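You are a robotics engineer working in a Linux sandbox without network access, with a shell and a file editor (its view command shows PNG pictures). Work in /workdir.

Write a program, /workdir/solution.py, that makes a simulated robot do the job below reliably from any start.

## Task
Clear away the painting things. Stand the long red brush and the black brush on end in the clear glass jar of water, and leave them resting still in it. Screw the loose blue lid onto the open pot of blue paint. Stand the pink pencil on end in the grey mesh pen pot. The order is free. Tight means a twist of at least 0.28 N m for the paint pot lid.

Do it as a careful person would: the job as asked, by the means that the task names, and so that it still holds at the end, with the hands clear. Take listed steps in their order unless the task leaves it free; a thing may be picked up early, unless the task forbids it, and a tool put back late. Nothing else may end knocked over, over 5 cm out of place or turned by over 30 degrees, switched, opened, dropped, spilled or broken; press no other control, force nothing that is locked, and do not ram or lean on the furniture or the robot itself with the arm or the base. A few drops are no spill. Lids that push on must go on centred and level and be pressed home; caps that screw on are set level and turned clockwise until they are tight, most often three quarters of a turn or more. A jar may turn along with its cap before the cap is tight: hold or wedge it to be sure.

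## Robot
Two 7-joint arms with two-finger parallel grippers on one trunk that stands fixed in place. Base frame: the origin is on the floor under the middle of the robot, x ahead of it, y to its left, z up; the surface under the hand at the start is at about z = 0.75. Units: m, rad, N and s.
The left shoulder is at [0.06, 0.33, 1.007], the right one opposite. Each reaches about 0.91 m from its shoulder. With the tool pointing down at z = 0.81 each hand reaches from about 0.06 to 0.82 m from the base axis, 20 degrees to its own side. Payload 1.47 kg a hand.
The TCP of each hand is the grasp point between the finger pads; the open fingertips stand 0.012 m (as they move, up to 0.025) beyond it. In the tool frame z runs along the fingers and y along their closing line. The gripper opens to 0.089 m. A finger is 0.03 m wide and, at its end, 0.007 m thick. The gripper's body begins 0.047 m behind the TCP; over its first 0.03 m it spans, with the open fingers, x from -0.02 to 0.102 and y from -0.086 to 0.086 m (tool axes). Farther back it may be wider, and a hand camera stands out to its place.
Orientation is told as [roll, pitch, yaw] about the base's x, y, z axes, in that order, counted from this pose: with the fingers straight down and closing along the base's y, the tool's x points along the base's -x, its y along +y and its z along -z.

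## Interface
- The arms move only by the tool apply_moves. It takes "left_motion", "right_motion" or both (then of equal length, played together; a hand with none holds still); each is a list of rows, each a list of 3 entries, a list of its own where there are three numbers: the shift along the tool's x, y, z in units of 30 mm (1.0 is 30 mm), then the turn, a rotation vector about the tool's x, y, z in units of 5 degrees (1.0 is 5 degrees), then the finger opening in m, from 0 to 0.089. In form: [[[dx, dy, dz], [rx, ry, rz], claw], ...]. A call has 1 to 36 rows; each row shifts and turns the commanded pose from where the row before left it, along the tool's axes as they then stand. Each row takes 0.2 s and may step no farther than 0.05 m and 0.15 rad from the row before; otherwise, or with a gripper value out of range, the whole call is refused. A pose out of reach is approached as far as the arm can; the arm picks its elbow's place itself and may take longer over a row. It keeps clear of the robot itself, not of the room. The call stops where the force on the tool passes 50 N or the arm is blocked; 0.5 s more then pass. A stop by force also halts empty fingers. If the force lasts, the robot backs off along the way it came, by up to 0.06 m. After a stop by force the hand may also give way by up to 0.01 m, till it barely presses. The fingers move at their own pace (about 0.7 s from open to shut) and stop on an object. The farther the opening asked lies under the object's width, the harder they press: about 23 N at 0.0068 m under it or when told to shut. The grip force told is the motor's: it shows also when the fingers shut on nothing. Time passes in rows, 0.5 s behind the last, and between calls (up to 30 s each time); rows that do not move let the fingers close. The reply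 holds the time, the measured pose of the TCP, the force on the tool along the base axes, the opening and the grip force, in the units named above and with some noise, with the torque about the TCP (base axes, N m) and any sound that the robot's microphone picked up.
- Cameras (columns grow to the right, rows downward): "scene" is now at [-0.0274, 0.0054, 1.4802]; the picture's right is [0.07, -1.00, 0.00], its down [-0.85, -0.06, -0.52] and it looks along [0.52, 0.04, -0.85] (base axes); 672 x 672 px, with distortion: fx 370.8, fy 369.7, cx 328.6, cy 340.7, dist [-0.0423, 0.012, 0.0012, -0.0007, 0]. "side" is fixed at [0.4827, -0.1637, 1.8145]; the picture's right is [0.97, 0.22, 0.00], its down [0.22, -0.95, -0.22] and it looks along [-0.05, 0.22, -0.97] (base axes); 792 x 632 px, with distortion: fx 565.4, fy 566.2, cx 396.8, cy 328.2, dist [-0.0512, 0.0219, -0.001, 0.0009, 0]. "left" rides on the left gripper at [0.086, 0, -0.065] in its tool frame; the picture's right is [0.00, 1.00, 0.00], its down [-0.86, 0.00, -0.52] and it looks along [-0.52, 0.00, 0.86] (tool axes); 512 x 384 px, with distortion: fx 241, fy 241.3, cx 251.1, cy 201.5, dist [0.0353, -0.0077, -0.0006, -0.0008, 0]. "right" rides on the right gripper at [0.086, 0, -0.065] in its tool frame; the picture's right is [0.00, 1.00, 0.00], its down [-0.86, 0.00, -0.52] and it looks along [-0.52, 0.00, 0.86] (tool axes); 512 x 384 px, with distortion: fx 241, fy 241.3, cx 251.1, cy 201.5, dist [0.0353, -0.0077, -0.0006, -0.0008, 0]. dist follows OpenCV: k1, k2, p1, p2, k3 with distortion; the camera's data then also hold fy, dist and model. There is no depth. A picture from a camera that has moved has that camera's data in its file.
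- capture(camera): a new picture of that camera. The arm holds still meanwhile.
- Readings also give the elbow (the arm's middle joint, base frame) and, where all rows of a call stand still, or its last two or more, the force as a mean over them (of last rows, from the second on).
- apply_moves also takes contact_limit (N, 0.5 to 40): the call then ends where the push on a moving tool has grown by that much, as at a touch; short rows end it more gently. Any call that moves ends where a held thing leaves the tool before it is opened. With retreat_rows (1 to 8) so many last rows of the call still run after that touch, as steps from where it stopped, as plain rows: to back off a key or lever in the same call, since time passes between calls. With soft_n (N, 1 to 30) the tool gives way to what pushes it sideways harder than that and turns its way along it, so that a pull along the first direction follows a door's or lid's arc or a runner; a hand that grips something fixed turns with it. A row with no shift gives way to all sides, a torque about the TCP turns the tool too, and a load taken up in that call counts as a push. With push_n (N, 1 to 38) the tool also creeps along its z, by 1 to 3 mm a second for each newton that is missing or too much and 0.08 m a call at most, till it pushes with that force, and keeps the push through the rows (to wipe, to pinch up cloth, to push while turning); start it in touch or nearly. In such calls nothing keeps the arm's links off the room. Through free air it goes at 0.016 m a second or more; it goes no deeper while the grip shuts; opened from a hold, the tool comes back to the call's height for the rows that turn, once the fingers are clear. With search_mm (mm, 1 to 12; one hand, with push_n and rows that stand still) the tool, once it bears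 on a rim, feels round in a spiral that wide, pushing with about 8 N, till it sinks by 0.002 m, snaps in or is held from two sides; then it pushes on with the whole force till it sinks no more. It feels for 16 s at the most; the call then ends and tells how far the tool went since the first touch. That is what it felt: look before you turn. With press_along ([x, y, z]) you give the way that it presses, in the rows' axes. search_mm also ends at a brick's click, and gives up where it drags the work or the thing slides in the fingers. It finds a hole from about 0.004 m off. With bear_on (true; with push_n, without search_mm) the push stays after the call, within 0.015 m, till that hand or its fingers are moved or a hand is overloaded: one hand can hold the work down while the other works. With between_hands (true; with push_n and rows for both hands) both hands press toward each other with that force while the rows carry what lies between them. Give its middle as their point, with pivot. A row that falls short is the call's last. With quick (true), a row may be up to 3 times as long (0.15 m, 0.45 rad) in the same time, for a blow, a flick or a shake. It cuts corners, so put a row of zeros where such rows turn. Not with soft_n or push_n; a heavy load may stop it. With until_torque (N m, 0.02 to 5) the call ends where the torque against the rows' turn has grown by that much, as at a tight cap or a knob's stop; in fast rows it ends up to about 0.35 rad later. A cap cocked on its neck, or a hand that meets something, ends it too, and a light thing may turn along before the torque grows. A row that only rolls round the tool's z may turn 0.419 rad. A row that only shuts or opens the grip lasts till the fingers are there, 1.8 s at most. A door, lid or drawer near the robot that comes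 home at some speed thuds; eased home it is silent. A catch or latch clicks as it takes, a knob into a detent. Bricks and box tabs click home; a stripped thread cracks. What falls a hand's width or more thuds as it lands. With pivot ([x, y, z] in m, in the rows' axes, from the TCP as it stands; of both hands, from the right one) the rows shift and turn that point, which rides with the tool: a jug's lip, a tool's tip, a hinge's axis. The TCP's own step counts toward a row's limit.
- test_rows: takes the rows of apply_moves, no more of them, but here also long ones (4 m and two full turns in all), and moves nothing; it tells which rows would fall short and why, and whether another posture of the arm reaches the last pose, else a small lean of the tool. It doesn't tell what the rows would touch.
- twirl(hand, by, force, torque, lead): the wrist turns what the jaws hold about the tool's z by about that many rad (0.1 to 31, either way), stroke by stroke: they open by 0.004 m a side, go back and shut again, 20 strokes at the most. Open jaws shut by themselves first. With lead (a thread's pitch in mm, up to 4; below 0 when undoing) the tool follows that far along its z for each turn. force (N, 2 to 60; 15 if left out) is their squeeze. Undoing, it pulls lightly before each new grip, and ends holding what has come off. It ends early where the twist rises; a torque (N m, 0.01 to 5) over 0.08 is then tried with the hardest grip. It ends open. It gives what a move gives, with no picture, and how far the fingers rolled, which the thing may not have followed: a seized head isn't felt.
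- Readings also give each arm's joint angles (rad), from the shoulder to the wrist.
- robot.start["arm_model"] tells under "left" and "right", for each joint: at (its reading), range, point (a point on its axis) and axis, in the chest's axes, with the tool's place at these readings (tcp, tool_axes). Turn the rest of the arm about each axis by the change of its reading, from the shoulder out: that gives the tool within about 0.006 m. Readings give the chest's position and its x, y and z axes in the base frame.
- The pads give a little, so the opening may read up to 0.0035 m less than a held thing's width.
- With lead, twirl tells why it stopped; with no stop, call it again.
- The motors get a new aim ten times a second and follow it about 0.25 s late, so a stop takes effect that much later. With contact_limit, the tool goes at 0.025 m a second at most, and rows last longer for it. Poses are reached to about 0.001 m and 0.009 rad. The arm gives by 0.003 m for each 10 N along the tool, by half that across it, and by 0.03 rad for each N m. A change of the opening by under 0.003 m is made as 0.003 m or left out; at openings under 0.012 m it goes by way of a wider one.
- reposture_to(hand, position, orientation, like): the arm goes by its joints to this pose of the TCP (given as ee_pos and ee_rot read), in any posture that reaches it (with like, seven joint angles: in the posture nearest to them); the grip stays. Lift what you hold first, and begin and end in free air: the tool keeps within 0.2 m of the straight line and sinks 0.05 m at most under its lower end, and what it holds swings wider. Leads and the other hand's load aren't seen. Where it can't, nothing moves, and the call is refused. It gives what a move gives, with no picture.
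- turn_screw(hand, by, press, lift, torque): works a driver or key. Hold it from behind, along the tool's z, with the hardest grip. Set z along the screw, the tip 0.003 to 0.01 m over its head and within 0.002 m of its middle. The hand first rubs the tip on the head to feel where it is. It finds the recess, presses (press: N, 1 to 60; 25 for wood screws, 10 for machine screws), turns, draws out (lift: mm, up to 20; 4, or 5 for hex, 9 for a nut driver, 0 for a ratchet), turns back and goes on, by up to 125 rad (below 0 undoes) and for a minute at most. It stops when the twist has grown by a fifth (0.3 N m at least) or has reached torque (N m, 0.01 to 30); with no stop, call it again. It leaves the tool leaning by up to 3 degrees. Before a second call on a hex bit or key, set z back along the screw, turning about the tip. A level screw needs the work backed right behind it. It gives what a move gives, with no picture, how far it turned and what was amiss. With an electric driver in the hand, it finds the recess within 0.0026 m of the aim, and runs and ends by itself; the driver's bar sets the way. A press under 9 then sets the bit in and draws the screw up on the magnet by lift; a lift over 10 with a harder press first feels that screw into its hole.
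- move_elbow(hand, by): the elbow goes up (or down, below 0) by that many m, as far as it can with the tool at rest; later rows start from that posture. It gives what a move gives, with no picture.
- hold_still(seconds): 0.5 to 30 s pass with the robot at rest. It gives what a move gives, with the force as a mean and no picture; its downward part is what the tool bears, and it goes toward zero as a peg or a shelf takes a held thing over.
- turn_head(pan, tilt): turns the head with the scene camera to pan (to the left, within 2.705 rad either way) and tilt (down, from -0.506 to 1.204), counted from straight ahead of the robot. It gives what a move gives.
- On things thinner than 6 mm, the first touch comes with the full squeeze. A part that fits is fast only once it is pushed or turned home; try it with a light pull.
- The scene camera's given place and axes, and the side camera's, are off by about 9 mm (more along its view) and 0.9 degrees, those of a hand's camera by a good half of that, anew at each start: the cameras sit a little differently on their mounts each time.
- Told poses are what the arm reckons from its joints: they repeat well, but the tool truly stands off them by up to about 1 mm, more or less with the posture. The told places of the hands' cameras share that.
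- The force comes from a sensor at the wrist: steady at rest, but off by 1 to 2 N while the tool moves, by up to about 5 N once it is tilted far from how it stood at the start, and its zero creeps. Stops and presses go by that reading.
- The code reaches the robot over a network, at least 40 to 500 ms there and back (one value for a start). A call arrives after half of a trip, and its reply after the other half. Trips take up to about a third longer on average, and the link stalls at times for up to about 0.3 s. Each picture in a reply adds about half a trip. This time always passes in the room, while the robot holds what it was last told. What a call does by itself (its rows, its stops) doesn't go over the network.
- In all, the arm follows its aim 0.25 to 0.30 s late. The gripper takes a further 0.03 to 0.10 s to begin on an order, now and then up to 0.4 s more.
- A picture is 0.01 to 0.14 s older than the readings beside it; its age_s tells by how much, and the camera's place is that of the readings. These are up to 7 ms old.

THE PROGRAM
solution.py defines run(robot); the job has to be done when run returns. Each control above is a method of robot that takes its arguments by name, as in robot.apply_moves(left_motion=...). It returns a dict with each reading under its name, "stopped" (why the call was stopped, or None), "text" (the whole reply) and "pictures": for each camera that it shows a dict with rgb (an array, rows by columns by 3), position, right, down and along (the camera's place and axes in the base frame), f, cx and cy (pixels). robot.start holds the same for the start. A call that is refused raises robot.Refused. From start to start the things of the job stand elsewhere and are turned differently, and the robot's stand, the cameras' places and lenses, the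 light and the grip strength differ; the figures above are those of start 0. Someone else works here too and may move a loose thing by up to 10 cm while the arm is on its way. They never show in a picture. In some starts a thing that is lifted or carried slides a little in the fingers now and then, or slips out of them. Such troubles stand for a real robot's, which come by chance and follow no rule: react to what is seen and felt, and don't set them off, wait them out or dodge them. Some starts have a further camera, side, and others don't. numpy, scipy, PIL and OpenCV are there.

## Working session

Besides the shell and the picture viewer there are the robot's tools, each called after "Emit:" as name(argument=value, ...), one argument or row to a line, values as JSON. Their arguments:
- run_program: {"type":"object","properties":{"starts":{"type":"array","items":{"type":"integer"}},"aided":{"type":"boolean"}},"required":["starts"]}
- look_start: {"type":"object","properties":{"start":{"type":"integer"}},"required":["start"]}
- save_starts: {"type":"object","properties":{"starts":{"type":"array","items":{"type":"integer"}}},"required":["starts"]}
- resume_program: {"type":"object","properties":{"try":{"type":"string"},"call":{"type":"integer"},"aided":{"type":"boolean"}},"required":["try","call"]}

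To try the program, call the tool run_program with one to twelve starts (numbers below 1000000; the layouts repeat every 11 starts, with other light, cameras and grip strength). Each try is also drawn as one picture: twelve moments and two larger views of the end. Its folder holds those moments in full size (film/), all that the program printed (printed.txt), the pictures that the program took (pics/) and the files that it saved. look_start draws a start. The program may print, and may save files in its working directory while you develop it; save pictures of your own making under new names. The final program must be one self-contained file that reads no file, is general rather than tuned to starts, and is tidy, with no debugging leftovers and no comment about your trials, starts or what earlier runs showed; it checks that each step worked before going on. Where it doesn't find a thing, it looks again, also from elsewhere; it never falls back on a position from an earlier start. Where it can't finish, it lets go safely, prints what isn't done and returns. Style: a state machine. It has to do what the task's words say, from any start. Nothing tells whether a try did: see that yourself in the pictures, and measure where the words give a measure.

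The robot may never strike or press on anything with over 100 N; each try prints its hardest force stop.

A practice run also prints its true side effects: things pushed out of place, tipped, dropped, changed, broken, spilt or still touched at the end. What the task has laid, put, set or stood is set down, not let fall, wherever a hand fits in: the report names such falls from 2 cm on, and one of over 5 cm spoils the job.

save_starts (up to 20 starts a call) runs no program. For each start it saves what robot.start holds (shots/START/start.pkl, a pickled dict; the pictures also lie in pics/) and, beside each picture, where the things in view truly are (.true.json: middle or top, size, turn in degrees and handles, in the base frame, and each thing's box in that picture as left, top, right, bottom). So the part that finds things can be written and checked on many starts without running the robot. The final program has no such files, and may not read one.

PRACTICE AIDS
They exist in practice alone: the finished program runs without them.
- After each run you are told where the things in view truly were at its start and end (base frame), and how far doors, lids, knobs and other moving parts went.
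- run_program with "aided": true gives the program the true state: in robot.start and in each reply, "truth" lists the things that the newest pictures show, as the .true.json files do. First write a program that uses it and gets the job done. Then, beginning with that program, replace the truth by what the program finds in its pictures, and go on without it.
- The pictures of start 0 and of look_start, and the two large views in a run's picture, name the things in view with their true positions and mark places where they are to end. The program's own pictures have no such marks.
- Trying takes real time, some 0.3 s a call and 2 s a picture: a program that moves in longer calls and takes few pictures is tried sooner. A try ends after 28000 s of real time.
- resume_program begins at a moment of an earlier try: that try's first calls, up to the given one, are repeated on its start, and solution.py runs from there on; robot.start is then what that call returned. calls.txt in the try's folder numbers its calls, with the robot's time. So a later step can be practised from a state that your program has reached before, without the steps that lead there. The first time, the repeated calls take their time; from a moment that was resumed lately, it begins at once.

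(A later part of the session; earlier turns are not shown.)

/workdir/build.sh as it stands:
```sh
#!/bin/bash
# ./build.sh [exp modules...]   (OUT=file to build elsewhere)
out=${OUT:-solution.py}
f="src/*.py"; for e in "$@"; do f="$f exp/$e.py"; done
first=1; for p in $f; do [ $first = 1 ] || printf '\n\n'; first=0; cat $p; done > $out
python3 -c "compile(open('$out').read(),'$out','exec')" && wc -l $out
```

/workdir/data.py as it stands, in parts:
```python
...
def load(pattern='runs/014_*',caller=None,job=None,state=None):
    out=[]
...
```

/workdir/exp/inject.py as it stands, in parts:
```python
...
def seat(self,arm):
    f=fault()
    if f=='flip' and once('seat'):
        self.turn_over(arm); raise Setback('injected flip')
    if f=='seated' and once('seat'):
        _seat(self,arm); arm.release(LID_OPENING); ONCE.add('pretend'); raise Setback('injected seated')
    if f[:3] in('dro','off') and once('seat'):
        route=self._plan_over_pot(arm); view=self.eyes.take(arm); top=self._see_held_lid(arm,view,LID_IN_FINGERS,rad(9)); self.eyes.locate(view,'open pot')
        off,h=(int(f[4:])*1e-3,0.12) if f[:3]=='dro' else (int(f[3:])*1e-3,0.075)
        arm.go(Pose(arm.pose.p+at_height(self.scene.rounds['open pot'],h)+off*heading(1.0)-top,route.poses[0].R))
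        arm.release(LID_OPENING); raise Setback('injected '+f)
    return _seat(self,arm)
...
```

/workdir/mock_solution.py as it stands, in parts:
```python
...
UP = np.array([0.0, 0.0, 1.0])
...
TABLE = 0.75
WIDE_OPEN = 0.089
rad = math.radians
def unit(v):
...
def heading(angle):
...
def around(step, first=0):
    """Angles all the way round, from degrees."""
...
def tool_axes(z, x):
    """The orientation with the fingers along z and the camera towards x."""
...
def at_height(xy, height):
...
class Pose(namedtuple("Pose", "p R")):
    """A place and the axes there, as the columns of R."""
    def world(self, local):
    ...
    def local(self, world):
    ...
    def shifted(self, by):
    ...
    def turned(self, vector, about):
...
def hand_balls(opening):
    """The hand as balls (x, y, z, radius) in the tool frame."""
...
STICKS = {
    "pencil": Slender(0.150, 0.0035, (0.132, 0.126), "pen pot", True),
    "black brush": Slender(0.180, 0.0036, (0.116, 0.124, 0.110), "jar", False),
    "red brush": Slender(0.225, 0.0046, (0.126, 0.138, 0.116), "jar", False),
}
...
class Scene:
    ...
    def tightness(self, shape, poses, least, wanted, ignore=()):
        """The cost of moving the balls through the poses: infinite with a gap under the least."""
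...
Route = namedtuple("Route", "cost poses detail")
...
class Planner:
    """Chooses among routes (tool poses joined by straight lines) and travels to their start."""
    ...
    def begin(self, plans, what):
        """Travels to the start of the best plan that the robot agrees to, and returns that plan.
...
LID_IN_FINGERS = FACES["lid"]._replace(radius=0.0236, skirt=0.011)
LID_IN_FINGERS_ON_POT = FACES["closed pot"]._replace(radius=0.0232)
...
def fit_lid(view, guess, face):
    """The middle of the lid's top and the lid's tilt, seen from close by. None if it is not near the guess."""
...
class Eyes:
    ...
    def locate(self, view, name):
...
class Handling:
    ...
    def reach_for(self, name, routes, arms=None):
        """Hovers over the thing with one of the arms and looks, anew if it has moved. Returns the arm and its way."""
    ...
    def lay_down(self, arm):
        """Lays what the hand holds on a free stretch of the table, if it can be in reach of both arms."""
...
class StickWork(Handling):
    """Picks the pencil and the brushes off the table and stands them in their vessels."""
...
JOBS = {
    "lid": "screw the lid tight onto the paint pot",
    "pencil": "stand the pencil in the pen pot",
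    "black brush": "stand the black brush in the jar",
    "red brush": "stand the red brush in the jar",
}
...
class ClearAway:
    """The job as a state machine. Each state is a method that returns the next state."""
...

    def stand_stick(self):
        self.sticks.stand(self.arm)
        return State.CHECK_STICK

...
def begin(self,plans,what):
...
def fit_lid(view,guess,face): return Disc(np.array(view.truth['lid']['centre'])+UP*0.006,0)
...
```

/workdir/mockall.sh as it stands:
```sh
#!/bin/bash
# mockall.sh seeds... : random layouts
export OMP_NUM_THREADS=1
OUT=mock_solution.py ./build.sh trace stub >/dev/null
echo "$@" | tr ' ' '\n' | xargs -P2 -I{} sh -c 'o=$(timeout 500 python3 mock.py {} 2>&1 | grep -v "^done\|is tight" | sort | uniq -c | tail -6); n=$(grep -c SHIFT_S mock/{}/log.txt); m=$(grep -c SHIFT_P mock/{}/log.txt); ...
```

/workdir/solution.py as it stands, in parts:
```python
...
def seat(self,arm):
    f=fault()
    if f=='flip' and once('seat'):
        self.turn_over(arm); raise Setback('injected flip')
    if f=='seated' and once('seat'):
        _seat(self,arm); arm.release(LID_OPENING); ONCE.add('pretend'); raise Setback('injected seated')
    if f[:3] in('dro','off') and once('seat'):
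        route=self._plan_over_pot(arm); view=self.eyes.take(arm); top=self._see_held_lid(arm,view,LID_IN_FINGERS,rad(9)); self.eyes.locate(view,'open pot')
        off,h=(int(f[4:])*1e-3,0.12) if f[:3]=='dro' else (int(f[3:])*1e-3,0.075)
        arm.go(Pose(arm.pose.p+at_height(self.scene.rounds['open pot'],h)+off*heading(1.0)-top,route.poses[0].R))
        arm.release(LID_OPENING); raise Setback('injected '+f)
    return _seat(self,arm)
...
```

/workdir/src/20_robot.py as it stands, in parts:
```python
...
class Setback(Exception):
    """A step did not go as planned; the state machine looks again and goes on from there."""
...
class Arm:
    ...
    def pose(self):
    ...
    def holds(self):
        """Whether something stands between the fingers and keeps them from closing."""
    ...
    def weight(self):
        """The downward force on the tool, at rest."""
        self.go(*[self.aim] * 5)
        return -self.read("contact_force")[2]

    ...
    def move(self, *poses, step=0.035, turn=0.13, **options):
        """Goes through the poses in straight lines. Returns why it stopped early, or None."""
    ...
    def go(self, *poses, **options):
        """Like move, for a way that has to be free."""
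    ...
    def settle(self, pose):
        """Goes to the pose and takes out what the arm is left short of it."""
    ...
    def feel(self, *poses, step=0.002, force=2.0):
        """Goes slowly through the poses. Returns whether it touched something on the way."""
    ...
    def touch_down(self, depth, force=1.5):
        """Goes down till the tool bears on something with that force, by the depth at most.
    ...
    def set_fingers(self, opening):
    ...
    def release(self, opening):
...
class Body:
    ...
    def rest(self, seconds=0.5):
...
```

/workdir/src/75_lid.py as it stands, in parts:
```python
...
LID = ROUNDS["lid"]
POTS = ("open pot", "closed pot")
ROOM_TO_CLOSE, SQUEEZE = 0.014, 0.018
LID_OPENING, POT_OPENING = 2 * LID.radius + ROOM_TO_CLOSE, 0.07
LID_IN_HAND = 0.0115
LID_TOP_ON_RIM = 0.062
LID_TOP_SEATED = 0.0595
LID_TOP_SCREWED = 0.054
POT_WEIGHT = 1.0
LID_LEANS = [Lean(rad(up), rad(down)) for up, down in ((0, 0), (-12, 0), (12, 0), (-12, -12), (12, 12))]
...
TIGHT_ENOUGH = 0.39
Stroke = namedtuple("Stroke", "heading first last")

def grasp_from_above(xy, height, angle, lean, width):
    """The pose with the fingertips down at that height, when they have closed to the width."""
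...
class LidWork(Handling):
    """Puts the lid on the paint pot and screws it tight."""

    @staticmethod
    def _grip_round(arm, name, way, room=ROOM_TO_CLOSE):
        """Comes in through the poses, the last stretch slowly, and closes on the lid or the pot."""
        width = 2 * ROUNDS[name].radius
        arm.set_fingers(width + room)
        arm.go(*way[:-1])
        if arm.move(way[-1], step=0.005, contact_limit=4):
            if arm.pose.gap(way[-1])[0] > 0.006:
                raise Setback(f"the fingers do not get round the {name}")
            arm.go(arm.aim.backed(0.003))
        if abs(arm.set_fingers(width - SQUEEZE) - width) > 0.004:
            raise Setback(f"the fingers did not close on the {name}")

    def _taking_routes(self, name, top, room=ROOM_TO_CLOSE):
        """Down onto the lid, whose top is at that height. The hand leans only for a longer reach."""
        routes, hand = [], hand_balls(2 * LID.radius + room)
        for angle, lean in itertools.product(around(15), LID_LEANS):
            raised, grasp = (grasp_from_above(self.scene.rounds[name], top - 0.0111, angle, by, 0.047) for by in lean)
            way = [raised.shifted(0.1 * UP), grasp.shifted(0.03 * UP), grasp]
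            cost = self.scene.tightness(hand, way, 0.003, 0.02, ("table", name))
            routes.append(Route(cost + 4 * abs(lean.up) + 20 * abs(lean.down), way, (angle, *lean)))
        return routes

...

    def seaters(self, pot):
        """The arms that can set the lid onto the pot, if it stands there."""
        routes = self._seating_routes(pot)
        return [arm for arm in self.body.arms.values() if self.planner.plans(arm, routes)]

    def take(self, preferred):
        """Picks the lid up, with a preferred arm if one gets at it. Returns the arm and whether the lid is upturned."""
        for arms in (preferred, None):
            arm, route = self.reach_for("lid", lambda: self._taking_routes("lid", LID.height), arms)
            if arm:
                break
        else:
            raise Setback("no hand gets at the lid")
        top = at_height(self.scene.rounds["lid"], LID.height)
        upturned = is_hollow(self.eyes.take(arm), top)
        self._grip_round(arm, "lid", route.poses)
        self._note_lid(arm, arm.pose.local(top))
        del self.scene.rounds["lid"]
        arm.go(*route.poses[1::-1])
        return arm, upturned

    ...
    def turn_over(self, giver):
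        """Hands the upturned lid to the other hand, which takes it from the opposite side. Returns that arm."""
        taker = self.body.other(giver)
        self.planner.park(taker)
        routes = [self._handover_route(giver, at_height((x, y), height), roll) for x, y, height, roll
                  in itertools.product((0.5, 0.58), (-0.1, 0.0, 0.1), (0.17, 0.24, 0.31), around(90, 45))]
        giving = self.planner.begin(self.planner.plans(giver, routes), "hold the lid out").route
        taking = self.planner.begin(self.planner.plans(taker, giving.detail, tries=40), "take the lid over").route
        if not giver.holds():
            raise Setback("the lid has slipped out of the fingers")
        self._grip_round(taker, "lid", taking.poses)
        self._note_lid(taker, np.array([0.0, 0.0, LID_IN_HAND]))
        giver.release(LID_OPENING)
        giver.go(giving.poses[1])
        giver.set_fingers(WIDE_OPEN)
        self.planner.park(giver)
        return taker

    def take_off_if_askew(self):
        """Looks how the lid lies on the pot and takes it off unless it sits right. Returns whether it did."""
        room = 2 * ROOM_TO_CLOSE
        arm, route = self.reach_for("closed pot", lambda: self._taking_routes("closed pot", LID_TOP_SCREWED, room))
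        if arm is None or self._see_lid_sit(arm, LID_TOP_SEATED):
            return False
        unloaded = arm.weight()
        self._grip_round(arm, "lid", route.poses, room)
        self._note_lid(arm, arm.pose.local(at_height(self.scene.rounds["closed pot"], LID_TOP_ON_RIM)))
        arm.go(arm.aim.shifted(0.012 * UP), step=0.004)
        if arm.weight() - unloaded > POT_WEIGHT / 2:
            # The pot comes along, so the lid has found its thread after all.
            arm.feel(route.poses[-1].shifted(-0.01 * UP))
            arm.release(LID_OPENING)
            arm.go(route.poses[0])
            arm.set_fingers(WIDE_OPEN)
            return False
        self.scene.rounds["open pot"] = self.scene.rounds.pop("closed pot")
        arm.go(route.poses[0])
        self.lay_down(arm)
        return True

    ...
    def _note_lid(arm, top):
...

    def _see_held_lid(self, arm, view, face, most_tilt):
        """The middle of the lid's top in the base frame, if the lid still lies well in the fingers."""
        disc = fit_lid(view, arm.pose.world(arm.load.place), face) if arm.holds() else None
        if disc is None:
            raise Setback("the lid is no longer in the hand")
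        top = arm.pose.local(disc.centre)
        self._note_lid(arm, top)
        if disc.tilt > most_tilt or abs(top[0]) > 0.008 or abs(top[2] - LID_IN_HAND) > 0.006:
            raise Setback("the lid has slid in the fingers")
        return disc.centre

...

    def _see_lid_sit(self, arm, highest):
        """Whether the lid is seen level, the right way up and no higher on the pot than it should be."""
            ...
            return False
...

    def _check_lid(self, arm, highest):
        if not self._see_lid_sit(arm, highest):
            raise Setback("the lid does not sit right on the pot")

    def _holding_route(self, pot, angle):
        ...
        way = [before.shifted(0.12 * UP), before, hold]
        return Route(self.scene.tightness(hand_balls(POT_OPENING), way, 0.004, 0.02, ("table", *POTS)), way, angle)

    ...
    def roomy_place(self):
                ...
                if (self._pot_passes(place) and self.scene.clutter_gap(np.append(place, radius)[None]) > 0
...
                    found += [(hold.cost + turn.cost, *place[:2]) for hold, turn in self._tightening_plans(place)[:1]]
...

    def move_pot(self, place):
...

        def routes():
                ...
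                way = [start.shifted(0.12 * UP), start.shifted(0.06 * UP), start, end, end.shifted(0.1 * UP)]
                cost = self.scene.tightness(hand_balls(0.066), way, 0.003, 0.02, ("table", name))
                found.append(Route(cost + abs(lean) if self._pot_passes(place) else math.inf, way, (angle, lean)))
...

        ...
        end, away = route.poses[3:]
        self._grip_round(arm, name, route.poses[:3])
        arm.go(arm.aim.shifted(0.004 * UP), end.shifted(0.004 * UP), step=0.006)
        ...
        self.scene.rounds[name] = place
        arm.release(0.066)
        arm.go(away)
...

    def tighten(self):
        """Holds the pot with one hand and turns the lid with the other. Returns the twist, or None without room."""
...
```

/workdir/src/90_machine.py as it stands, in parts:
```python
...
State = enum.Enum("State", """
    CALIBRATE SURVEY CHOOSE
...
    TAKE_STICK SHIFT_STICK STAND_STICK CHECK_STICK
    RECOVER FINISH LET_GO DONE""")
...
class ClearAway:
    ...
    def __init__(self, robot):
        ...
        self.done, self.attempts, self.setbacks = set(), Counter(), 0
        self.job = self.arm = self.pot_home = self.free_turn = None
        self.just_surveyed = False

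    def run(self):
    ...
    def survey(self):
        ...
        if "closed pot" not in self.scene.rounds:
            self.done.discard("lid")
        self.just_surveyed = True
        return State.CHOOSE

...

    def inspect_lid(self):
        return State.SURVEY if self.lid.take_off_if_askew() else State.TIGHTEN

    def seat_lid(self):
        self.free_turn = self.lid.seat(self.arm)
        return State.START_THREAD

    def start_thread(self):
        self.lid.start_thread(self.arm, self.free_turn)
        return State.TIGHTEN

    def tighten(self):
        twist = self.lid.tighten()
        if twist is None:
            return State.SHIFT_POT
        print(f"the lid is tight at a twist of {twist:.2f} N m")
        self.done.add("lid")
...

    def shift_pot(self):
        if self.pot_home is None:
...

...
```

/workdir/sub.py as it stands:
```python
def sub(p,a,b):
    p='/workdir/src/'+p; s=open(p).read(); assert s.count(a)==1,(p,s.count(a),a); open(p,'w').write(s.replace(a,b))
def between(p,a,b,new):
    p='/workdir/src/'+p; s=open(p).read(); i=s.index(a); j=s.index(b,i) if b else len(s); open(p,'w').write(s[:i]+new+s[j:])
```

```bash
cd /workdir; cat runs/01[6789]_start*/log.txt | grep -A1 '_is_seated' | grep fit_lid | awk '{print $4}' | sort -n | tr '\n' ' '; cat > /tmp/e3.py <<'E'
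import sys; sys.path.insert(0,'/workdir')
from sub import *
sub('20_robot.py','''        self.go(*[self.aim] * 5)
        return -self''','''        self.body.rest(3.0)
        return -self''')
between('75_lid.py','    def _taking_routes','    def seaters','''    def _taking_routes(self):
        """Down onto the lid on the table. The hand leans only for a longer reach."""
        routes = []
        for angle, lean in itertools.product(around(15), LID_LEANS):
            raised, grasp = (grasp_from_above(self.scene.rounds["lid"], 0.0009, angle, by, 0.047) for by in lean)
            way = [raised.shifted(0.1 * UP), grasp.shifted(0.03 * UP), grasp]
            cost = self.scene.tightness(hand_balls(LID_OPENING), way, 0.003, 0.02, ("table", "lid"))
            routes.append(Route(cost + 4 * abs(lean.up) + 20 * abs(lean.down), way, (angle, *lean)))
        return routes

    def _seating_routes(self, pot, opening=LID_OPENING):
        """Down onto the pot, turned so that the wrist has room for a long turn of the lid."""
        place, routes = at_height(pot, LID_TOP_SCREWED + LID_IN_HAND), []
        for angle, turn in itertools.product(around(10), np.radians([200, 100, 40])):
            seated = Pose(place, tool_axes(-UP, heading(angle)))
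            way = [seated.shifted(0.085 * UP)] + [seated.turned(-part * UP, place) for part in np.linspace(0, turn, 5)]
            cost = self.scene.tightness(hand_balls(opening), way, 0.003, 0.015, POTS)
            routes.append(Route(cost - turn, way, (angle, turn)))
        return routes

''')
sub('75_lid.py','lambda: self._taking_routes("lid", LID.height), arms)','self._taking_routes, arms)')
sub('75_lid.py','''    def _grip_round(arm, name, way, room=ROOM_TO_CLOSE):''','''    def _grip_round(arm, name, way, opening):''')
sub('75_lid.py','arm.set_fingers(width + room)','arm.set_fingers(opening)')
sub('75_lid.py','self._grip_round(arm, "lid", route.poses)','self._grip_round(arm, "lid", route.poses, LID_OPENING)')
sub('75_lid.py','self._grip_round(taker, "lid", taking.poses)','self._grip_round(taker, "lid", taking.poses, LID_OPENING)')
sub('75_lid.py','self._grip_round(arm, name, route.poses[:3])','self._grip_round(arm, name, route.poses[:3], POT_OPENING)')
sub('75_lid.py','hand_balls(0.066)','hand_balls(POT_OPENING)')
sub('75_lid.py','arm.release(0.066)','arm.release(POT_OPENING)')
sub('75_lid.py','''ROOM_TO_CLOSE, SQUEEZE = 0.014, 0.018
LID_OPENING, POT_OPENING = 2 * LID.radius + ROOM_TO_CLOSE, 0.07
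''','''LID_OPENING, POT_OPENING, ASKEW_LID_OPENING = 0.062, 0.07, 0.076
SQUEEZE = 0.018
''')
between('75_lid.py','    def take_off_if_askew','    @staticmethod\n    def _note_lid','''    def hover_over_lid_on_pot(self):
        """Returns the arm that has gone over the closed pot and its way down, or None for both."""
        return self.reach_for("closed pot",
                              lambda: self._seating_routes(self.scene.rounds["closed pot"], ASKEW_LID_OPENING))

    def grip_on_pot(self, arm, route):
        """Closes on the lid where it lies on the pot."""
        top = at_height(self.scene.rounds["closed pot"], LID_TOP_SCREWED + 0.003)
        grasp = Pose(at_height(top, LID_TOP_SCREWED + LID_IN_HAND), route.poses[1].R)
        self._grip_round(arm, "lid", [grasp.shifted(0.04 * UP), grasp], ASKEW_LID_OPENING)
        self._note_lid(arm, arm.pose.local(top))

    def take_off(self, arm, route):
        """Lifts a lid that lies askew off the pot and lays it on the table."""
        unloaded = arm.weight()
        self.grip_on_pot(arm, route)
        arm.go(arm.aim.shifted(0.012 * UP), step=0.004)
        if arm.weight() - unloaded > 0.6 * POT_WEIGHT:
            arm.feel(arm.aim.shifted(-0.02 * UP))
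            arm.release(ASKEW_LID_OPENING)
            raise Setback("the pot comes along with the lid")
        self.scene.rounds["open pot"] = self.scene.rounds.pop("closed pot")
        arm.go(route.poses[0])
        self.lay_down(arm)

''')
between('75_lid.py','    def _see_held_lid','    def _see_lid_sit','''    def _see_held_lid(self, arm, view):
        """The middle of the lid's top in the base frame, if the lid still lies well in the fingers."""
        disc = fit_lid(view, arm.pose.world(arm.load.place), LID_IN_FINGERS) if arm.holds() else None
        if disc is None:
            raise Setback("the lid is not seen to lie level in the fingers")
        top = arm.pose.local(disc.centre)
        self._note_lid(arm, top)
        if disc.tilt > rad(4) or abs(top[0]) > 0.008 or abs(top[2] - LID_IN_HAND) > 0.006:
            raise Setback("the lid has slid in the fingers")
        return disc.centre

    def seat(self, arm):
        """Sets the lid level onto the pot's neck. Returns the route, which tells how far the wrist may turn."""
        route, nudge, misses = self._plan_over_pot(arm), np.zeros(3), 0
        for _ in range(10):
            hover, view = route.poses[0], self.eyes.take(arm)
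            top = self._see_held_lid(arm, view)
            self.eyes.locate(view, "open pot")
            over_rim = at_height(self.scene.rounds["open pot"], LID_TOP_ON_RIM + 0.005)
            if np.linalg.norm((over_rim - top)[:2]) > 0.015:
                route = self._plan_over_pot(arm)
                continue
            arm.settle(Pose(arm.pose.p + over_rim + nudge - top, hover.R))
            bearing = arm.touch_down(0.018, force=3.0)
            if bearing is not None:
                if self._is_seated(arm):
                    return route
                # A lid that is off centre bears on the rim with the side to which it has to go.
                nudge += 0.0011 * unit((bearing - arm.pose.R @ arm.load.place) * (1, 1, 0))
                misses += 1
                if misses > 3:
                    arm.move(arm.aim, arm.aim, arm.aim, push_n=8, search_mm=4)
                    if self._is_seated(arm):
                        return route
            arm.go(Pose(at_height(arm.pose.p, hover.p[2] - TABLE), hover.R))
        raise Setback("the lid does not go onto the pot")

    def _plan_over_pot(self, arm):
        plans = self.planner.plans(arm, self._seating_routes(self.scene.rounds["open pot"]))
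        return self.planner.begin(plans, "get the lid over the pot").route

    def _is_seated(self, arm):
        if not arm.holds():
            raise Setback("the lid has slipped out of the fingers")
        reckoned = arm.pose.world(arm.load.place)
        disc = fit_lid(self.eyes.take(arm), reckoned, LID_IN_FINGERS_ON_POT)
        if disc and disc.tilt > rad(8):
            raise Setback("the lid has tilted in the fingers")
        return LID_TOP_SCREWED - 0.002 < (disc.centre if disc else reckoned)[2] - TABLE < LID_TOP_SEATED

    def start_thread(self, arm, route):
        """Turns the lid most of the way down, pressing so that the table holds the pot back."""
        axis, start = arm.pose.world(arm.load.place), arm.aim
        turning = [start.turned(-part * UP, axis) for part in np.linspace(0, route.detail.turn, 26)]
        arm.move(*[start] * 4, *turning, turn=0.15, push_n=12)
        self.scene.rounds.pop("open pot", None)
        self.scene.rounds["closed pot"] = arm.pose.world(arm.load.place)[:2]
        arm.release(LID_OPENING)
        arm.go(arm.aim.shifted(0.06 * UP))
        arm.set_fingers(WIDE_OPEN)
        self._check_lid(arm, LID_TOP_SEATED)

''')
sub('75_lid.py','Route(cost - turn, way, (angle, turn))','Route(cost - turn, way, Sweep(angle, turn))')
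sub('75_lid.py','Stroke = namedtuple','Sweep = namedtuple("Sweep", "heading turn")\nStroke = namedtuple')
sub('75_lid.py','def _see_lid_sit(self, arm, highest):','def sits_right(self, arm, highest=LID_TOP_SEATED):')
sub('75_lid.py','self._see_lid_sit(arm, highest)','self.sits_right(arm, highest)')
sub('90_machine.py','TAKE_LID TURN_LID_OVER INSPECT_LID SEAT_LID START_THREAD TIGHTEN SHIFT_POT RETURN_POT','TAKE_LID TURN_LID_OVER SEAT_LID START_THREAD TIGHTEN\n    INSPECT_LID TAKE_LID_OFF SHIFT_POT RETURN_POT')
between('90_machine.py','    def inspect_lid(self):','    def tighten','''    def seat_lid(self):
        self.route = self.lid.seat(self.arm)
        return State.START_THREAD

    def start_thread(self):
        self.lid.start_thread(self.arm, self.route)
        self.threaded = True
        return State.TIGHTEN

''')
sub('90_machine.py','    def shift_pot(self):','''    def inspect_lid(self):
        self.arm, self.route = self.lid.hover_over_lid_on_pot()
        if self.arm is None:
            return State.TIGHTEN if self.threaded else State.SHIFT_POT
        if not self.lid.sits_right(self.arm):
            return State.TAKE_LID_OFF
        if self.threaded:
            return State.TIGHTEN
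        self.lid.grip_on_pot(self.arm, self.route)
        return State.START_THREAD

    def take_lid_off(self):
        self.lid.take_off(self.arm, self.route)
        return State.SURVEY

    def shift_pot(self):''')
sub('90_machine.py','''        self.job = self.arm = self.pot_home = self.free_turn = None
        self.just_surveyed = False
''','''        self.job = self.arm = self.route = self.pot_home = None
        self.threaded = self.just_surveyed = False
''')
sub('90_machine.py','''            self.done.discard("lid")
''','''            self.done.discard("lid")
            self.threaded = False
''')
sub('75_lid.py','and (self.pot_name == "closed pot" or self.seaters(place))):','and self.seaters(place)):')
E
python3 /tmp/e3.py; awk 'length>120 {print FILENAME": "$0}' src/*.py
sed -i 's/_see_held_lid(arm,view,LID_IN_FINGERS,rad(9))/_see_held_lid(arm,view)/; s/_see_lid_sit/sits_right/g' exp/inject.py; ./mockall.sh 1 2 3 4
```

```text
55.3 55.4 55.5 55.9 56.0 56.0 56.2 56.5 56.6 56.7 56.7 56.7 56.8 56.8 57.0 57.1 57.1 57.2 57.2 57.2 57.3 57.3 57.3 57.4 57.4 57.5 57.5 57.7 57.7 57.9 57.9 57.9 58.0 58.1 58.5 60.2 60.6 60.6 60.6 60.7 60.8 60.8 60.8 60.9 60.9 60.9 61.0 61.0 61.1 61.2 61.3 61.3 61.4 61.4 61.5 61.5 61.6 61.6 61.6 61.6 61.7 61.8 61.8 61.8 61.8 62.0 62.2 62.3 62.3 62.6 62.7 62.8 63.1 63.2 63.4 63.6 63.7 63.9 63.9 63.9 63.9 64.0 64.0 64.1 64.3 1:  1 seed 1 cpu 10 over edge 0/180 min 0.11 y 0.31 z 0.31; shifts 0/0 
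3:  1 seed 3 cpu 11 over edge 0/191 min 0.07 y 0.30 z 0.37; shifts 0/0 
2:  1 seed 2 cpu 32 over edge 0/174 min 0.08 y 0.38 z 0.37; shifts 1/1 
4:  1 seed 4 cpu 11 over edge 0/176 min 0.09 y 0.50 z 0.29; shifts 0/0 
```

```bash
cd /workdir; sed -i 's/LID_TOP_SEATED = 0.0595/LID_TOP_SEATED = 0.060/' src/75_lid.py; cp exp/inject.py exp/inject_lid.py; cat > exp/inject.py <<'E'
# ---- dev: own fault injection for the sticks; the fault is chosen by the layout
FAULTS=['swing30','swing60','swing85','over0','over25','over40','mouth','lean','shift','swing95','over30']
JOBS.pop('lid')
MOST_ATTEMPTS=4
ONCE=set()
def once(x):
    if x in ONCE: return False
    ONCE.add(x); return True
def fault(name): return FAULTS[(DEV['pick']+4*list(STICKS).index(name))%len(FAULTS)]
def drop(arm,f): print('inject',arm.load.name,f); arm.release(0.02); raise Setback('injected '+f)
_travel=Planner.travel
def travel(self,plan,*a):
    arm=plan.arm
    if arm.load and DEV['state']=='stand_stick' and fault(arm.load.name).startswith('swing') and ('s',arm.load.name) not in ONCE:
        sw=arm.swing; goal=plan.postures[0]
        def swing(posture,pose=None,halvings=2):
            if posture is goal or np.allclose(posture,goal):
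                if once(('s',arm.load.name)):
                    f=fault(arm.load.name); sw(arm.posture+(goal-arm.posture)*int(f[5:])/100); drop(arm,f)
            return sw(posture,pose,halvings)
        arm.swing=swing
        try: return _travel(self,plan,*a)
        finally: del arm.swing
    return _travel(self,plan,*a)
Planner.travel=travel
_ins=StickWork._insert
def ins(self,arm,route):
    f=fault(arm.load.name)
    if f[:4] in('over','mout') and once(('i',arm.load.name)):
        if f=='mouth': arm.go(route.poses[1])
        else: arm.go(arm.aim.shifted(int(f[4:])*1e-3*arm.aim.R[:,1]))
        drop(arm,f)
    return _ins(self,arm,route)
StickWork._insert=ins
_st=StickWork.take
def st(self,name):
    global LEANS
    f=fault(name)
    if f in('lean','shift') and once(('t',name)):
        print('inject',name,f)
        if f=='lean': LEANS=KEEP[2:]
        return None
    LEANS=KEEP
    return _st(self,name)
KEEP=LEANS
StickWork.take=st
_sv=ClearAway.survey
def sv(self):
    r=_sv(self)
    if 'pick' not in DEV:
        pots=[(.642,.085),(.555,-.061),(.435,-.009),(.68,.031),(.462,.041),(.529,-.029),(.375,.041),(.392,.093),(.483,.069),(.639,.13),(.689,.089)]
        DEV['pick']=int(np.linalg.norm(np.array(pots)-self.scene.rounds['open pot'],axis=1).argmin())
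    return r
ClearAway.survey=sv
E
./build.sh trace inject
```

```text
2261 solution.py
```

Emit:
run_program(
  starts=[34,35,36,37,38,39,40,41,42,43,44],
  aided=true,
)

```text
start 34: the program ran to its end; ended at 329 s after 178 calls; force stops 0; side effects: pencil pink was dropped, not set down; picture: runs/020_start34/film.png
truly, at the start (base frame, m): art brush middle [0.589, 0.292, 0.755], turned -98.0 degrees; rinsing jar middle [0.496, -0.029, 0.794], turned -99.0 degrees; paste brush middle [0.503, -0.431, 0.754], turned -5.0 degrees; paint pot middle [0.642, 0.085, 0.775], turned 151.0 degrees; coloured pencil middle [0.697, -0.035, 0.753], turned -33.0 degrees; pen pot middle [0.566, -0.221, 0.799], turned -149.0 degrees; paint pot lid middle [0.5, 0.15, 0.756], turned -90.0 degrees; paper swim ring middle [0.685, -0.265, 0.75], its own corners [[0.674, -0.254, 0.75], [0.674, -0.276, 0.75], [0.696, -0.276, 0.75], [0.696, -0.254, 0.75]], 100% lying open; paper swim ring middle [0.68, -0.335, 0.75], its own corners [[0.669, -0.324, 0.75], [0.669, -0.346, 0.75], [0.691, -0.346, 0.75], [0.691, -0.325, 0.75]], 100% lying open
truly, at the end (base frame, m): art brush middle [0.51, -0.003, 0.851], turned -119.0 degrees; rinsing jar middle [0.496, -0.029, 0.794], turned -99.0 degrees; paste brush middle [0.497, -0.009, 0.832], turned -121.0 degrees; paint pot middle [0.642, 0.085, 0.775], turned 151.0 degrees; coloured pencil middle [0.566, -0.213, 0.815], turned -89.0 degrees; pen pot middle [0.566, -0.221, 0.799], turned -149.0 degrees
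truly, parts that move: black binder clip upper wire turns from 0 (shut) to 160 (open) degrees: -0 at the start, -0 to -0 on the way, -0 at the end; black binder clip jaw turns from 0 (shut) to 38 (open) degrees: -0 at the start, -0 to -0 on the way, -0 at the end; black binder clip lower wire turns from 0 (shut) to 160 (open) degrees: -0 at the start, -0 to -0 on the way, -0 at the end; hot glue rod slides from 0 (shut) to 45 (open) mm: 0 at the start, 0 to 0 on the way, 0 at the end; glue gun switch slides from 0 (shut) to 8 (open) mm: 0 at the start, 0 to 0 on the way, 0 at the end
inject pencil swing30
STAND_STICK: injected swing30
inject black brush over25
STAND_STICK: injected over25
inject red brush shift
done: stand the pencil in the pen pot
done: stand the black brush in the jar
done: stand the red brush in the jar

start 35: the program ran to its end; ended at 268 s after 169 calls; force stops 0; side effects: none; picture: runs/020_start35/film.png
truly, at the start (base frame, m): art brush middle [0.624, 0.241, 0.755], turned 137.0 degrees; rinsing jar middle [0.669, -0.089, 0.794], turned 104.0 degrees; paste brush middle [0.63, -0.512, 0.754], turned -43.0 degrees; paint pot middle [0.555, -0.061, 0.775], turned 73.0 degrees; coloured pencil middle [0.746, -0.196, 0.753], turned -27.0 degrees; pen pot middle [0.604, -0.33, 0.799], turned -2.0 degrees; paint pot lid middle [0.55, 0.1, 0.756], turned -90.0 degrees; paper swim ring middle [0.735, -0.315, 0.75], its own corners [[0.724, -0.304, 0.75], [0.724, -0.326, 0.75], [0.746, -0.326, 0.75], [0.746, -0.304, 0.75]], 100% lying open; paper swim ring middle [0.73, -0.385, 0.75], its own corners [[0.719, -0.374, 0.75], [0.719, -0.396, 0.75], [0.741, -0.396, 0.75], [0.741, -0.375, 0.75]], 100% lying open
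truly, at the end (base frame, m): art brush middle [0.698, -0.087, 0.851], turned -175.0 degrees; rinsing jar middle [0.669, -0.089, 0.794], turned 104.0 degrees; paste brush middle [0.687, -0.079, 0.833], turned 176.0 degrees; paint pot middle [0.555, -0.061, 0.775], turned 73.0 degrees; coloured pencil middle [0.604, -0.322, 0.815], turned -101.0 degrees; pen pot middle [0.604, -0.33, 0.799], turned -2.0 degrees
truly, parts that move: black binder clip jaw turns from 0 (shut) to 38 (open) degrees: -0 at the start, -0 to -0 on the way, -0 at the end; black binder clip upper wire turns from 0 (shut) to 160 (open) degrees: -0 at the start, -0 to -0 on the way, -0 at the end; black binder clip lower wire turns from 0 (shut) to 160 (open) degrees: -0 at the start, -0 to -0 on the way, -0 at the end; hot glue rod slides from 0 (shut) to 45 (open) mm: 0 at the start, 0 to 0 on the way, 0 at the end; glue gun switch slides from 0 (shut) to 8 (open) mm: 0 at the start, 0 to 0 on the way, 0 at the end; glue gun trigger slides from 0 (shut) to 10 (open) mm: -0 at the start, -0 to -0 on the way, -0 at the end
inject pencil swing60
STAND_STICK: injected swing60
inject black brush over40
STAND_STICK: injected over40
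inject red brush swing95
STAND_STICK: injected swing95
done: stand the pencil in the pen pot
done: stand the black brush in the jar
done: stand the red brush in the jar

start 36: the program ran to its end; ended at 266 s after 150 calls; force stops 0; side effects: none; picture: runs/020_start36/film.png
truly, at the start (base frame, m): art brush middle [0.564, 0.3, 0.755], turned 51.0 degrees; rinsing jar middle [0.695, -0.025, 0.794], turned -170.0 degrees; paste brush middle [0.542, -0.378, 0.754], turned 133.0 degrees; paint pot middle [0.435, -0.009, 0.775], turned 68.0 degrees; coloured pencil middle [0.688, -0.178, 0.753], turned -143.0 degrees; pen pot middle [0.417, -0.242, 0.799], turned 93.0 degrees; paint pot lid middle [0.5, 0.15, 0.756], turned -90.0 degrees; paper swim ring middle [0.685, -0.265, 0.75], its own corners [[0.674, -0.254, 0.75], [0.674, -0.276, 0.75], [0.696, -0.276, 0.75], [0.696, -0.254, 0.75]], 100% lying open; paper swim ring middle [0.68, -0.335, 0.75], its own corners [[0.669, -0.324, 0.75], [0.669, -0.346, 0.75], [0.691, -0.346, 0.75], [0.691, -0.325, 0.75]], 100% lying open
truly, at the end (base frame, m): art brush middle [0.713, -0.047, 0.851], turned 121.0 degrees; rinsing jar middle [0.695, -0.025, 0.794], turned -170.0 degrees; paste brush middle [0.694, -0.006, 0.831], turned -100.0 degrees; paint pot middle [0.435, -0.009, 0.775], turned 68.0 degrees; coloured pencil middle [0.407, -0.263, 0.824], turned -114.0 degrees; pen pot middle [0.417, -0.242, 0.799], turned 93.0 degrees
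truly, parts that move: black binder clip upper wire turns from 0 (shut) to 160 (open) degrees: -0 at the start, -0 to -0 on the way, -0 at the end; black binder clip jaw turns from 0 (shut) to 38 (open) degrees: -0 at the start, -0 to -0 on the way, -0 at the end; black binder clip lower wire turns from 0 (shut) to 160 (open) degrees: -0 at the start, -0 to -0 on the way, -0 at the end; hot glue rod slides from 0 (shut) to 45 (open) mm: 0 at the start, 0 to 0 on the way, 0 at the end; glue gun switch slides from 0 (shut) to 8 (open) mm: 0 at the start, 0 to 0 on the way, 0 at the end
inject pencil swing85
STAND_STICK: injected swing85
inject black brush mouth
STAND_STICK: injected mouth
inject red brush over30
STAND_STICK: injected over30
done: stand the pencil in the pen pot
done: stand the black brush in the jar
done: stand the red brush in the jar

start 37: the program ran to its end; ended at 325 s after 166 calls; force stops 0; side effects: brush was dropped, not set down; picture: runs/020_start37/film.png
truly, at the start (base frame, m): art brush middle [0.595, 0.184, 0.755], turned -14.0 degrees; rinsing jar middle [0.506, -0.05, 0.794], turned -168.0 degrees; paste brush middle [0.641, -0.309, 0.754], turned 35.0 degrees; paint pot middle [0.68, 0.031, 0.775], turned 68.0 degrees; coloured pencil middle [0.724, -0.159, 0.753], turned 3.0 degrees; pen pot middle [0.499, -0.211, 0.799], turned -76.0 degrees; paint pot lid middle [0.55, 0.1, 0.756], turned -90.0 degrees
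truly, at the end (base frame, m): art brush middle [0.477, -0.049, 0.851], turned 5.0 degrees; rinsing jar middle [0.506, -0.05, 0.794], turned -168.0 degrees; paste brush middle [0.523, -0.059, 0.83], turned 164.0 degrees; paint pot middle [0.68, 0.031, 0.775], turned 68.0 degrees; coloured pencil middle [0.498, -0.203, 0.815], turned -77.0 degrees; pen pot middle [0.499, -0.211, 0.799], turned -76.0 degrees
truly, parts that move: black binder clip jaw turns from 0 (shut) to 38 (open) degrees: -0 at the start, -0 to -0 on the way, -0 at the end; black binder clip upper wire turns from 0 (shut) to 160 (open) degrees: -0 at the start, -0 to -0 on the way, -0 at the end; black binder clip lower wire turns from 0 (shut) to 160 (open) degrees: -0 at the start, -0 to -0 on the way, -0 at the end; hot glue rod slides from 0 (shut) to 45 (open) mm: 0 at the start, 0 to 0 on the way, 0 at the end
inject pencil over0
STAND_STICK: injected over0
inject black brush lean
SHIFT_STICK: the fingers did not close on the black brush
inject red brush swing30
STAND_STICK: injected swing30
done: stand the pencil in the pen pot
done: stand the black brush in the jar
done: stand the red brush in the jar

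start 38: the program ran to its end; ended at 264 s after 169 calls; force stops 0; side effects: brush was dropped, not set down; picture: runs/020_start38/film.png
truly, at the start (base frame, m): art brush middle [0.538, 0.423, 0.755], turned 93.0 degrees; rinsing jar middle [0.601, 0.029, 0.794], turned 52.0 degrees; paste brush middle [0.446, -0.266, 0.754], turned -133.0 degrees; paint pot middle [0.462, 0.041, 0.775], turned 94.0 degrees; coloured pencil middle [0.693, -0.139, 0.753], turned 5.0 degrees; pen pot middle [0.441, -0.092, 0.799], turned -64.0 degrees; paint pot lid middle [0.5, 0.2, 0.756], turned -90.0 degrees
truly, at the end (base frame, m): art brush middle [0.629, 0.02, 0.851], turned 171.0 degrees; rinsing jar middle [0.601, 0.029, 0.794], turned 52.0 degrees; paste brush middle [0.598, 0.047, 0.831], turned -69.0 degrees; paint pot middle [0.462, 0.041, 0.775], turned 94.0 degrees; coloured pencil middle [0.439, -0.083, 0.815], turned -103.0 degrees; pen pot middle [0.441, -0.092, 0.799], turned -64.0 degrees
truly, parts that move: black binder clip upper wire turns from 0 (shut) to 160 (open) degrees: -0 at the start, -0 to -0 on the way, -0 at the end; black binder clip jaw turns from 0 (shut) to 38 (open) degrees: -0 at the start, -0 to -0 on the way, -0 at the end; black binder clip lower wire turns from 0 (shut) to 160 (open) degrees: -0 at the start, -0 to -0 on the way, -0 at the end; hot glue rod slides from 0 (shut) to 45 (open) mm: 0 at the start, 0 to 0 on the way, 0 at the end
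inject pencil over25
STAND_STICK: injected over25
inject black brush shift
inject red brush swing60
STAND_STICK: injected swing60
done: stand the pencil in the pen pot
done: stand the black brush in the jar
done: stand the red brush in the jar

start 39: the program ran to its end; ended at 373 s after 202 calls; force stops 0; side effects: pencil pink was dropped, not set down; picture: runs/020_start39/film.png
truly, at the start (base frame, m): art brush middle [0.656, 0.194, 0.755], turned -4.0 degrees; rinsing jar middle [0.533, -0.192, 0.794], turned 69.0 degrees; paste brush middle [0.517, -0.507, 0.754], turned -15.0 degrees; paint pot middle [0.529, -0.029, 0.775], turned 31.0 degrees; coloured pencil middle [0.752, -0.223, 0.753], turned 66.0 degrees; pen pot middle [0.607, -0.412, 0.799], turned 81.0 degrees; paint pot lid middle [0.55, 0.1, 0.756], turned -90.0 degrees
truly, at the end (base frame, m): art brush middle [0.553, -0.213, 0.851], turned 136.0 degrees; rinsing jar middle [0.533, -0.192, 0.794], turned 69.0 degrees; paste brush middle [0.544, -0.176, 0.832], turned -102.0 degrees; paint pot middle [0.529, -0.029, 0.775], turned 31.0 degrees; coloured pencil middle [0.673, -0.533, 0.756], turned 144.0 degrees; pen pot middle [0.607, -0.412, 0.799], turned 81.0 degrees
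truly, parts that move: black binder clip jaw turns from 0 (shut) to 38 (open) degrees: -0 at the start, -0 to -0 on the way, -0 at the end; black binder clip upper wire turns from 0 (shut) to 160 (open) degrees: -0 at the start, -0 to -0 on the way, -0 at the end; black binder clip lower wire turns from 0 (shut) to 160 (open) degrees: -0 at the start, -0 to -0 on the way, -0 at the end; glue gun trigger slides from 0 (shut) to 10 (open) mm: -0 at the start, -0 to -0 on the way, -0 at the end
inject pencil over40
STAND_STICK: injected over40
TAKE_STICK: found no way to reach the pencil
STAND_STICK: found no way to the pen pot
inject black brush swing95
STAND_STICK: injected swing95
inject red brush swing85
STAND_STICK: injected swing85
TAKE_STICK: found no way to reach the pencil
NOT DONE: stand the pencil in the pen pot
done: stand the black brush in the jar
done: stand the red brush in the jar

start 40: the program ran to its end; ended at 284 s after 184 calls; force stops 0; side effects: none; picture: runs/020_start40/film.png
truly, at the start (base frame, m): art brush middle [0.589, 0.325, 0.755], turned 140.0 degrees; rinsing jar middle [0.541, 0.112, 0.794], turned -32.0 degrees; paste brush middle [0.349, -0.348, 0.754], turned 99.0 degrees; paint pot middle [0.375, 0.041, 0.775], turned -140.0 degrees; coloured pencil middle [0.6, -0.134, 0.753], turned -138.0 degrees; pen pot middle [0.421, -0.175, 0.799], turned 29.0 degrees; paint pot lid middle [0.45, 0.15, 0.756], turned -90.0 degrees
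truly, at the end (base frame, m): art brush middle [0.552, 0.139, 0.851], turned -110.0 degrees; rinsing jar middle [0.541, 0.112, 0.794], turned -32.0 degrees; paste brush middle [0.54, 0.132, 0.831], turned -107.0 degrees; paint pot middle [0.375, 0.041, 0.775], turned -140.0 degrees; coloured pencil middle [0.401, -0.162, 0.825], turned 142.0 degrees; pen pot middle [0.421, -0.175, 0.799], turned 29.0 degrees
truly, parts that move: black binder clip upper wire turns from 0 (shut) to 160 (open) degrees: -0 at the start, -0 to -0 on the way, -0 at the end; black binder clip jaw turns from 0 (shut) to 38 (open) degrees: -0 at the start, -0 to -0 on the way, -0 at the end; black binder clip lower wire turns from 0 (shut) to 160 (open) degrees: -0 at the start, -0 to -0 on the way, -0 at the end
inject pencil mouth
STAND_STICK: injected mouth
inject black brush over30
STAND_STICK: injected over30
inject red brush over0
STAND_STICK: injected over0
done: stand the pencil in the pen pot
done: stand the black brush in the jar
done: stand the red brush in the jar

start 41: the program ran to its end; ended at 304 s after 166 calls; force stops 0; side effects: paste brush was dropped, not set down; picture: runs/020_start41/film.png
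truly, at the start (base frame, m): art brush middle [0.516, 0.374, 0.755], turned -162.0 degrees; rinsing jar middle [0.548, 0.021, 0.794], turned -39.0 degrees; paste brush middle [0.371, -0.052, 0.754], turned 53.0 degrees; paint pot middle [0.392, 0.093, 0.775], turned 125.0 degrees; coloured pencil middle [0.605, -0.087, 0.753], turned 2.0 degrees; pen pot middle [0.457, -0.271, 0.799], turned 2.0 degrees; paint pot lid middle [0.45, 0.2, 0.756], turned -90.0 degrees
truly, at the end (base frame, m): art brush middle [0.569, 0.0, 0.851], turned 123.0 degrees; rinsing jar middle [0.548, 0.021, 0.794], turned -39.0 degrees; paste brush middle [0.548, 0.001, 0.833], turned 69.0 degrees; paint pot middle [0.392, 0.093, 0.775], turned 125.0 degrees; coloured pencil middle [0.457, -0.263, 0.815], turned -98.0 degrees; pen pot middle [0.457, -0.271, 0.799], turned 2.0 degrees
truly, parts that move: black binder clip upper wire turns from 0 (shut) to 160 (open) degrees: -0 at the start, -0 to -0 on the way, -0 at the end; black binder clip jaw turns from 0 (shut) to 38 (open) degrees: -0 at the start, -0 to -0 on the way, -0 at the end; black binder clip lower wire turns from 0 (shut) to 160 (open) degrees: -0 at the start, -0 to -0 on the way, -0 at the end; hot glue rod slides from 0 (shut) to 45 (open) mm: 0 at the start, 0 to 0 on the way, 0 at the end; glue gun trigger slides from 0 (shut) to 10 (open) mm: -0 at the start, -0 to -0 on the way, -0 at the end
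inject pencil lean
inject black brush swing30
STAND_STICK: injected swing30
inject red brush over25
STAND_STICK: injected over25
done: stand the pencil in the pen pot
done: stand the black brush in the jar
done: stand the red brush in the jar

start 42: the program ran to its end; ended at 402 s after 239 calls; force stops 0; side effects: none; picture: runs/020_start42/film.png
truly, at the start (base frame, m): art brush middle [0.544, 0.334, 0.755], turned 170.0 degrees; rinsing jar middle [0.631, 0.051, 0.794], turned 173.0 degrees; paste brush middle [0.531, -0.249, 0.754], turned 71.0 degrees; paint pot middle [0.483, 0.069, 0.775], turned 36.0 degrees; coloured pencil middle [0.673, -0.076, 0.753], turned 60.0 degrees; pen pot middle [0.376, -0.125, 0.799], turned 66.0 degrees; paint pot lid middle [0.45, 0.2, 0.756], turned -90.0 degrees; paper swim ring middle [0.635, -0.215, 0.75], its own corners [[0.624, -0.204, 0.75], [0.624, -0.226, 0.75], [0.646, -0.226, 0.75], [0.646, -0.204, 0.75]], 100% lying open; paper swim ring middle [0.63, -0.285, 0.75], its own corners [[0.619, -0.274, 0.75], [0.619, -0.296, 0.75], [0.641, -0.296, 0.75], [0.641, -0.275, 0.75]], 100% lying open
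truly, at the end (base frame, m): art brush middle [0.657, 0.04, 0.851], turned 163.0 degrees; rinsing jar middle [0.631, 0.051, 0.794], turned 173.0 degrees; paste brush middle [0.65, 0.05, 0.831], turned 164.0 degrees; paint pot middle [0.483, 0.069, 0.775], turned 36.0 degrees; coloured pencil middle [0.385, -0.132, 0.815], turned 113.0 degrees; pen pot middle [0.377, -0.126, 0.799], turned 67.0 degrees
truly, parts that move: black binder clip upper wire turns from 0 (shut) to 160 (open) degrees: -0 at the start, -0 to -0 on the way, -0 at the end; black binder clip jaw turns from 0 (shut) to 38 (open) degrees: -0 at the start, -0 to -0 on the way, -0 at the end; black binder clip lower wire turns from 0 (shut) to 160 (open) degrees: -0 at the start, -0 to -0 on the way, -0 at the end; hot glue rod slides from 0 (shut) to 45 (open) mm: 0 at the start, 0 to 0 on the way, 0 at the end; glue gun switch slides from 0 (shut) to 8 (open) mm: 0 at the start, 0 to 0 on the way, 0 at the end
inject pencil shift
inject black brush swing60
STAND_STICK: injected swing60
TAKE_STICK: the fingers did not close on the red brush
inject red brush over40
STAND_STICK: injected over40
done: stand the pencil in the pen pot
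done: stand the black brush in the jar
done: stand the red brush in the jar

start 43: the program ran to its end; ended at 283 s after 177 calls; force stops 0; side effects: none; picture: runs/020_start43/film.png
truly, at the start (base frame, m): art brush middle [0.444, 0.431, 0.755], turned -44.0 degrees; rinsing jar middle [0.501, 0.025, 0.794], turned 127.0 degrees; paste brush middle [0.644, -0.319, 0.754], turned -178.0 degrees; paint pot middle [0.639, 0.13, 0.775], turned 135.0 degrees; coloured pencil middle [0.656, -0.124, 0.753], turned 136.0 degrees; pen pot middle [0.486, -0.323, 0.799], turned -103.0 degrees; paper swim ring middle [0.685, -0.215, 0.75], its own corners [[0.674, -0.204, 0.75], [0.674, -0.226, 0.75], [0.696, -0.226, 0.75], [0.696, -0.204, 0.75]], 100% lying open; paint pot lid middle [0.5, 0.2, 0.756], turned -90.0 degrees; paper swim ring middle [0.68, -0.285, 0.75], its own corners [[0.669, -0.274, 0.75], [0.669, -0.296, 0.75], [0.691, -0.296, 0.75], [0.691, -0.275, 0.75]], 100% lying open
truly, at the end (base frame, m): art brush middle [0.5, -0.004, 0.851], turned 93.0 degrees; rinsing jar middle [0.501, 0.025, 0.794], turned 127.0 degrees; paste brush middle [0.507, 0.007, 0.831], turned 93.0 degrees; paint pot middle [0.639, 0.13, 0.775], turned 135.0 degrees; coloured pencil middle [0.512, -0.317, 0.827], turned 17.0 degrees; pen pot middle [0.486, -0.323, 0.799], turned -103.0 degrees
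truly, parts that move: black binder clip upper wire turns from 0 (shut) to 160 (open) degrees: -0 at the start, -0 to -0 on the way, -0 at the end; black binder clip jaw turns from 0 (shut) to 38 (open) degrees: -0 at the start, -0 to -0 on the way, -0 at the end; black binder clip lower wire turns from 0 (shut) to 160 (open) degrees: -0 at the start, -0 to -0 on the way, -0 at the end; hot glue rod slides from 0 (shut) to 45 (open) mm: 0 at the start, 0 to 0 on the way, 0 at the end; glue gun switch slides from 0 (shut) to 8 (open) mm: 0 at the start, 0 to 0 on the way, 0 at the end
inject pencil swing95
STAND_STICK: injected swing95
inject black brush swing85
STAND_STICK: injected swing85
inject red brush mouth
STAND_STICK: injected mouth
done: stand the pencil in the pen pot
done: stand the black brush in the jar
done: stand the red brush in the jar

start 44: the program ran to its end; ended at 370 s after 213 calls; force stops 0; side effects: none; picture: runs/020_start44/film.png
truly, at the start (base frame, m): art brush middle [0.508, 0.383, 0.755], turned 42.0 degrees; rinsing jar middle [0.44, 0.105, 0.794], turned 127.0 degrees; paste brush middle [0.569, -0.177, 0.754], turned 178.0 degrees; paint pot middle [0.689, 0.089, 0.775], turned 27.0 degrees; coloured pencil middle [0.718, -0.114, 0.753], turned -123.0 degrees; pen pot middle [0.574, -0.26, 0.799], turned -142.0 degrees; paint pot lid middle [0.5, 0.2, 0.756], turned -90.0 degrees
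truly, at the end (base frame, m): art brush middle [0.444, 0.076, 0.851], turned 92.0 degrees; rinsing jar middle [0.44, 0.105, 0.794], turned 127.0 degrees; paste brush middle [0.432, 0.121, 0.831], turned -74.0 degrees; paint pot middle [0.689, 0.089, 0.775], turned 27.0 degrees; coloured pencil middle [0.576, -0.27, 0.817], turned -87.0 degrees; pen pot middle [0.574, -0.26, 0.799], turned -142.0 degrees
truly, parts that move: black binder clip upper wire turns from 0 (shut) to 160 (open) degrees: -0 at the start, -0 to -0 on the way, -0 at the end; black binder clip jaw turns from 0 (shut) to 38 (open) degrees: -0 at the start, -0 to -0 on the way, -0 at the end; black binder clip lower wire turns from 0 (shut) to 160 (open) degrees: -0 at the start, -0 to -0 on the way, -0 at the end; hot glue rod slides from 0 (shut) to 45 (open) mm: 0 at the start, 0 to 0 on the way, 0 at the end
inject pencil over30
STAND_STICK: injected over30
inject black brush over0
STAND_STICK: injected over0
inject red brush lean
done: stand the pencil in the pen pot
done: stand the black brush in the jar
done: stand the red brush in the jar
```

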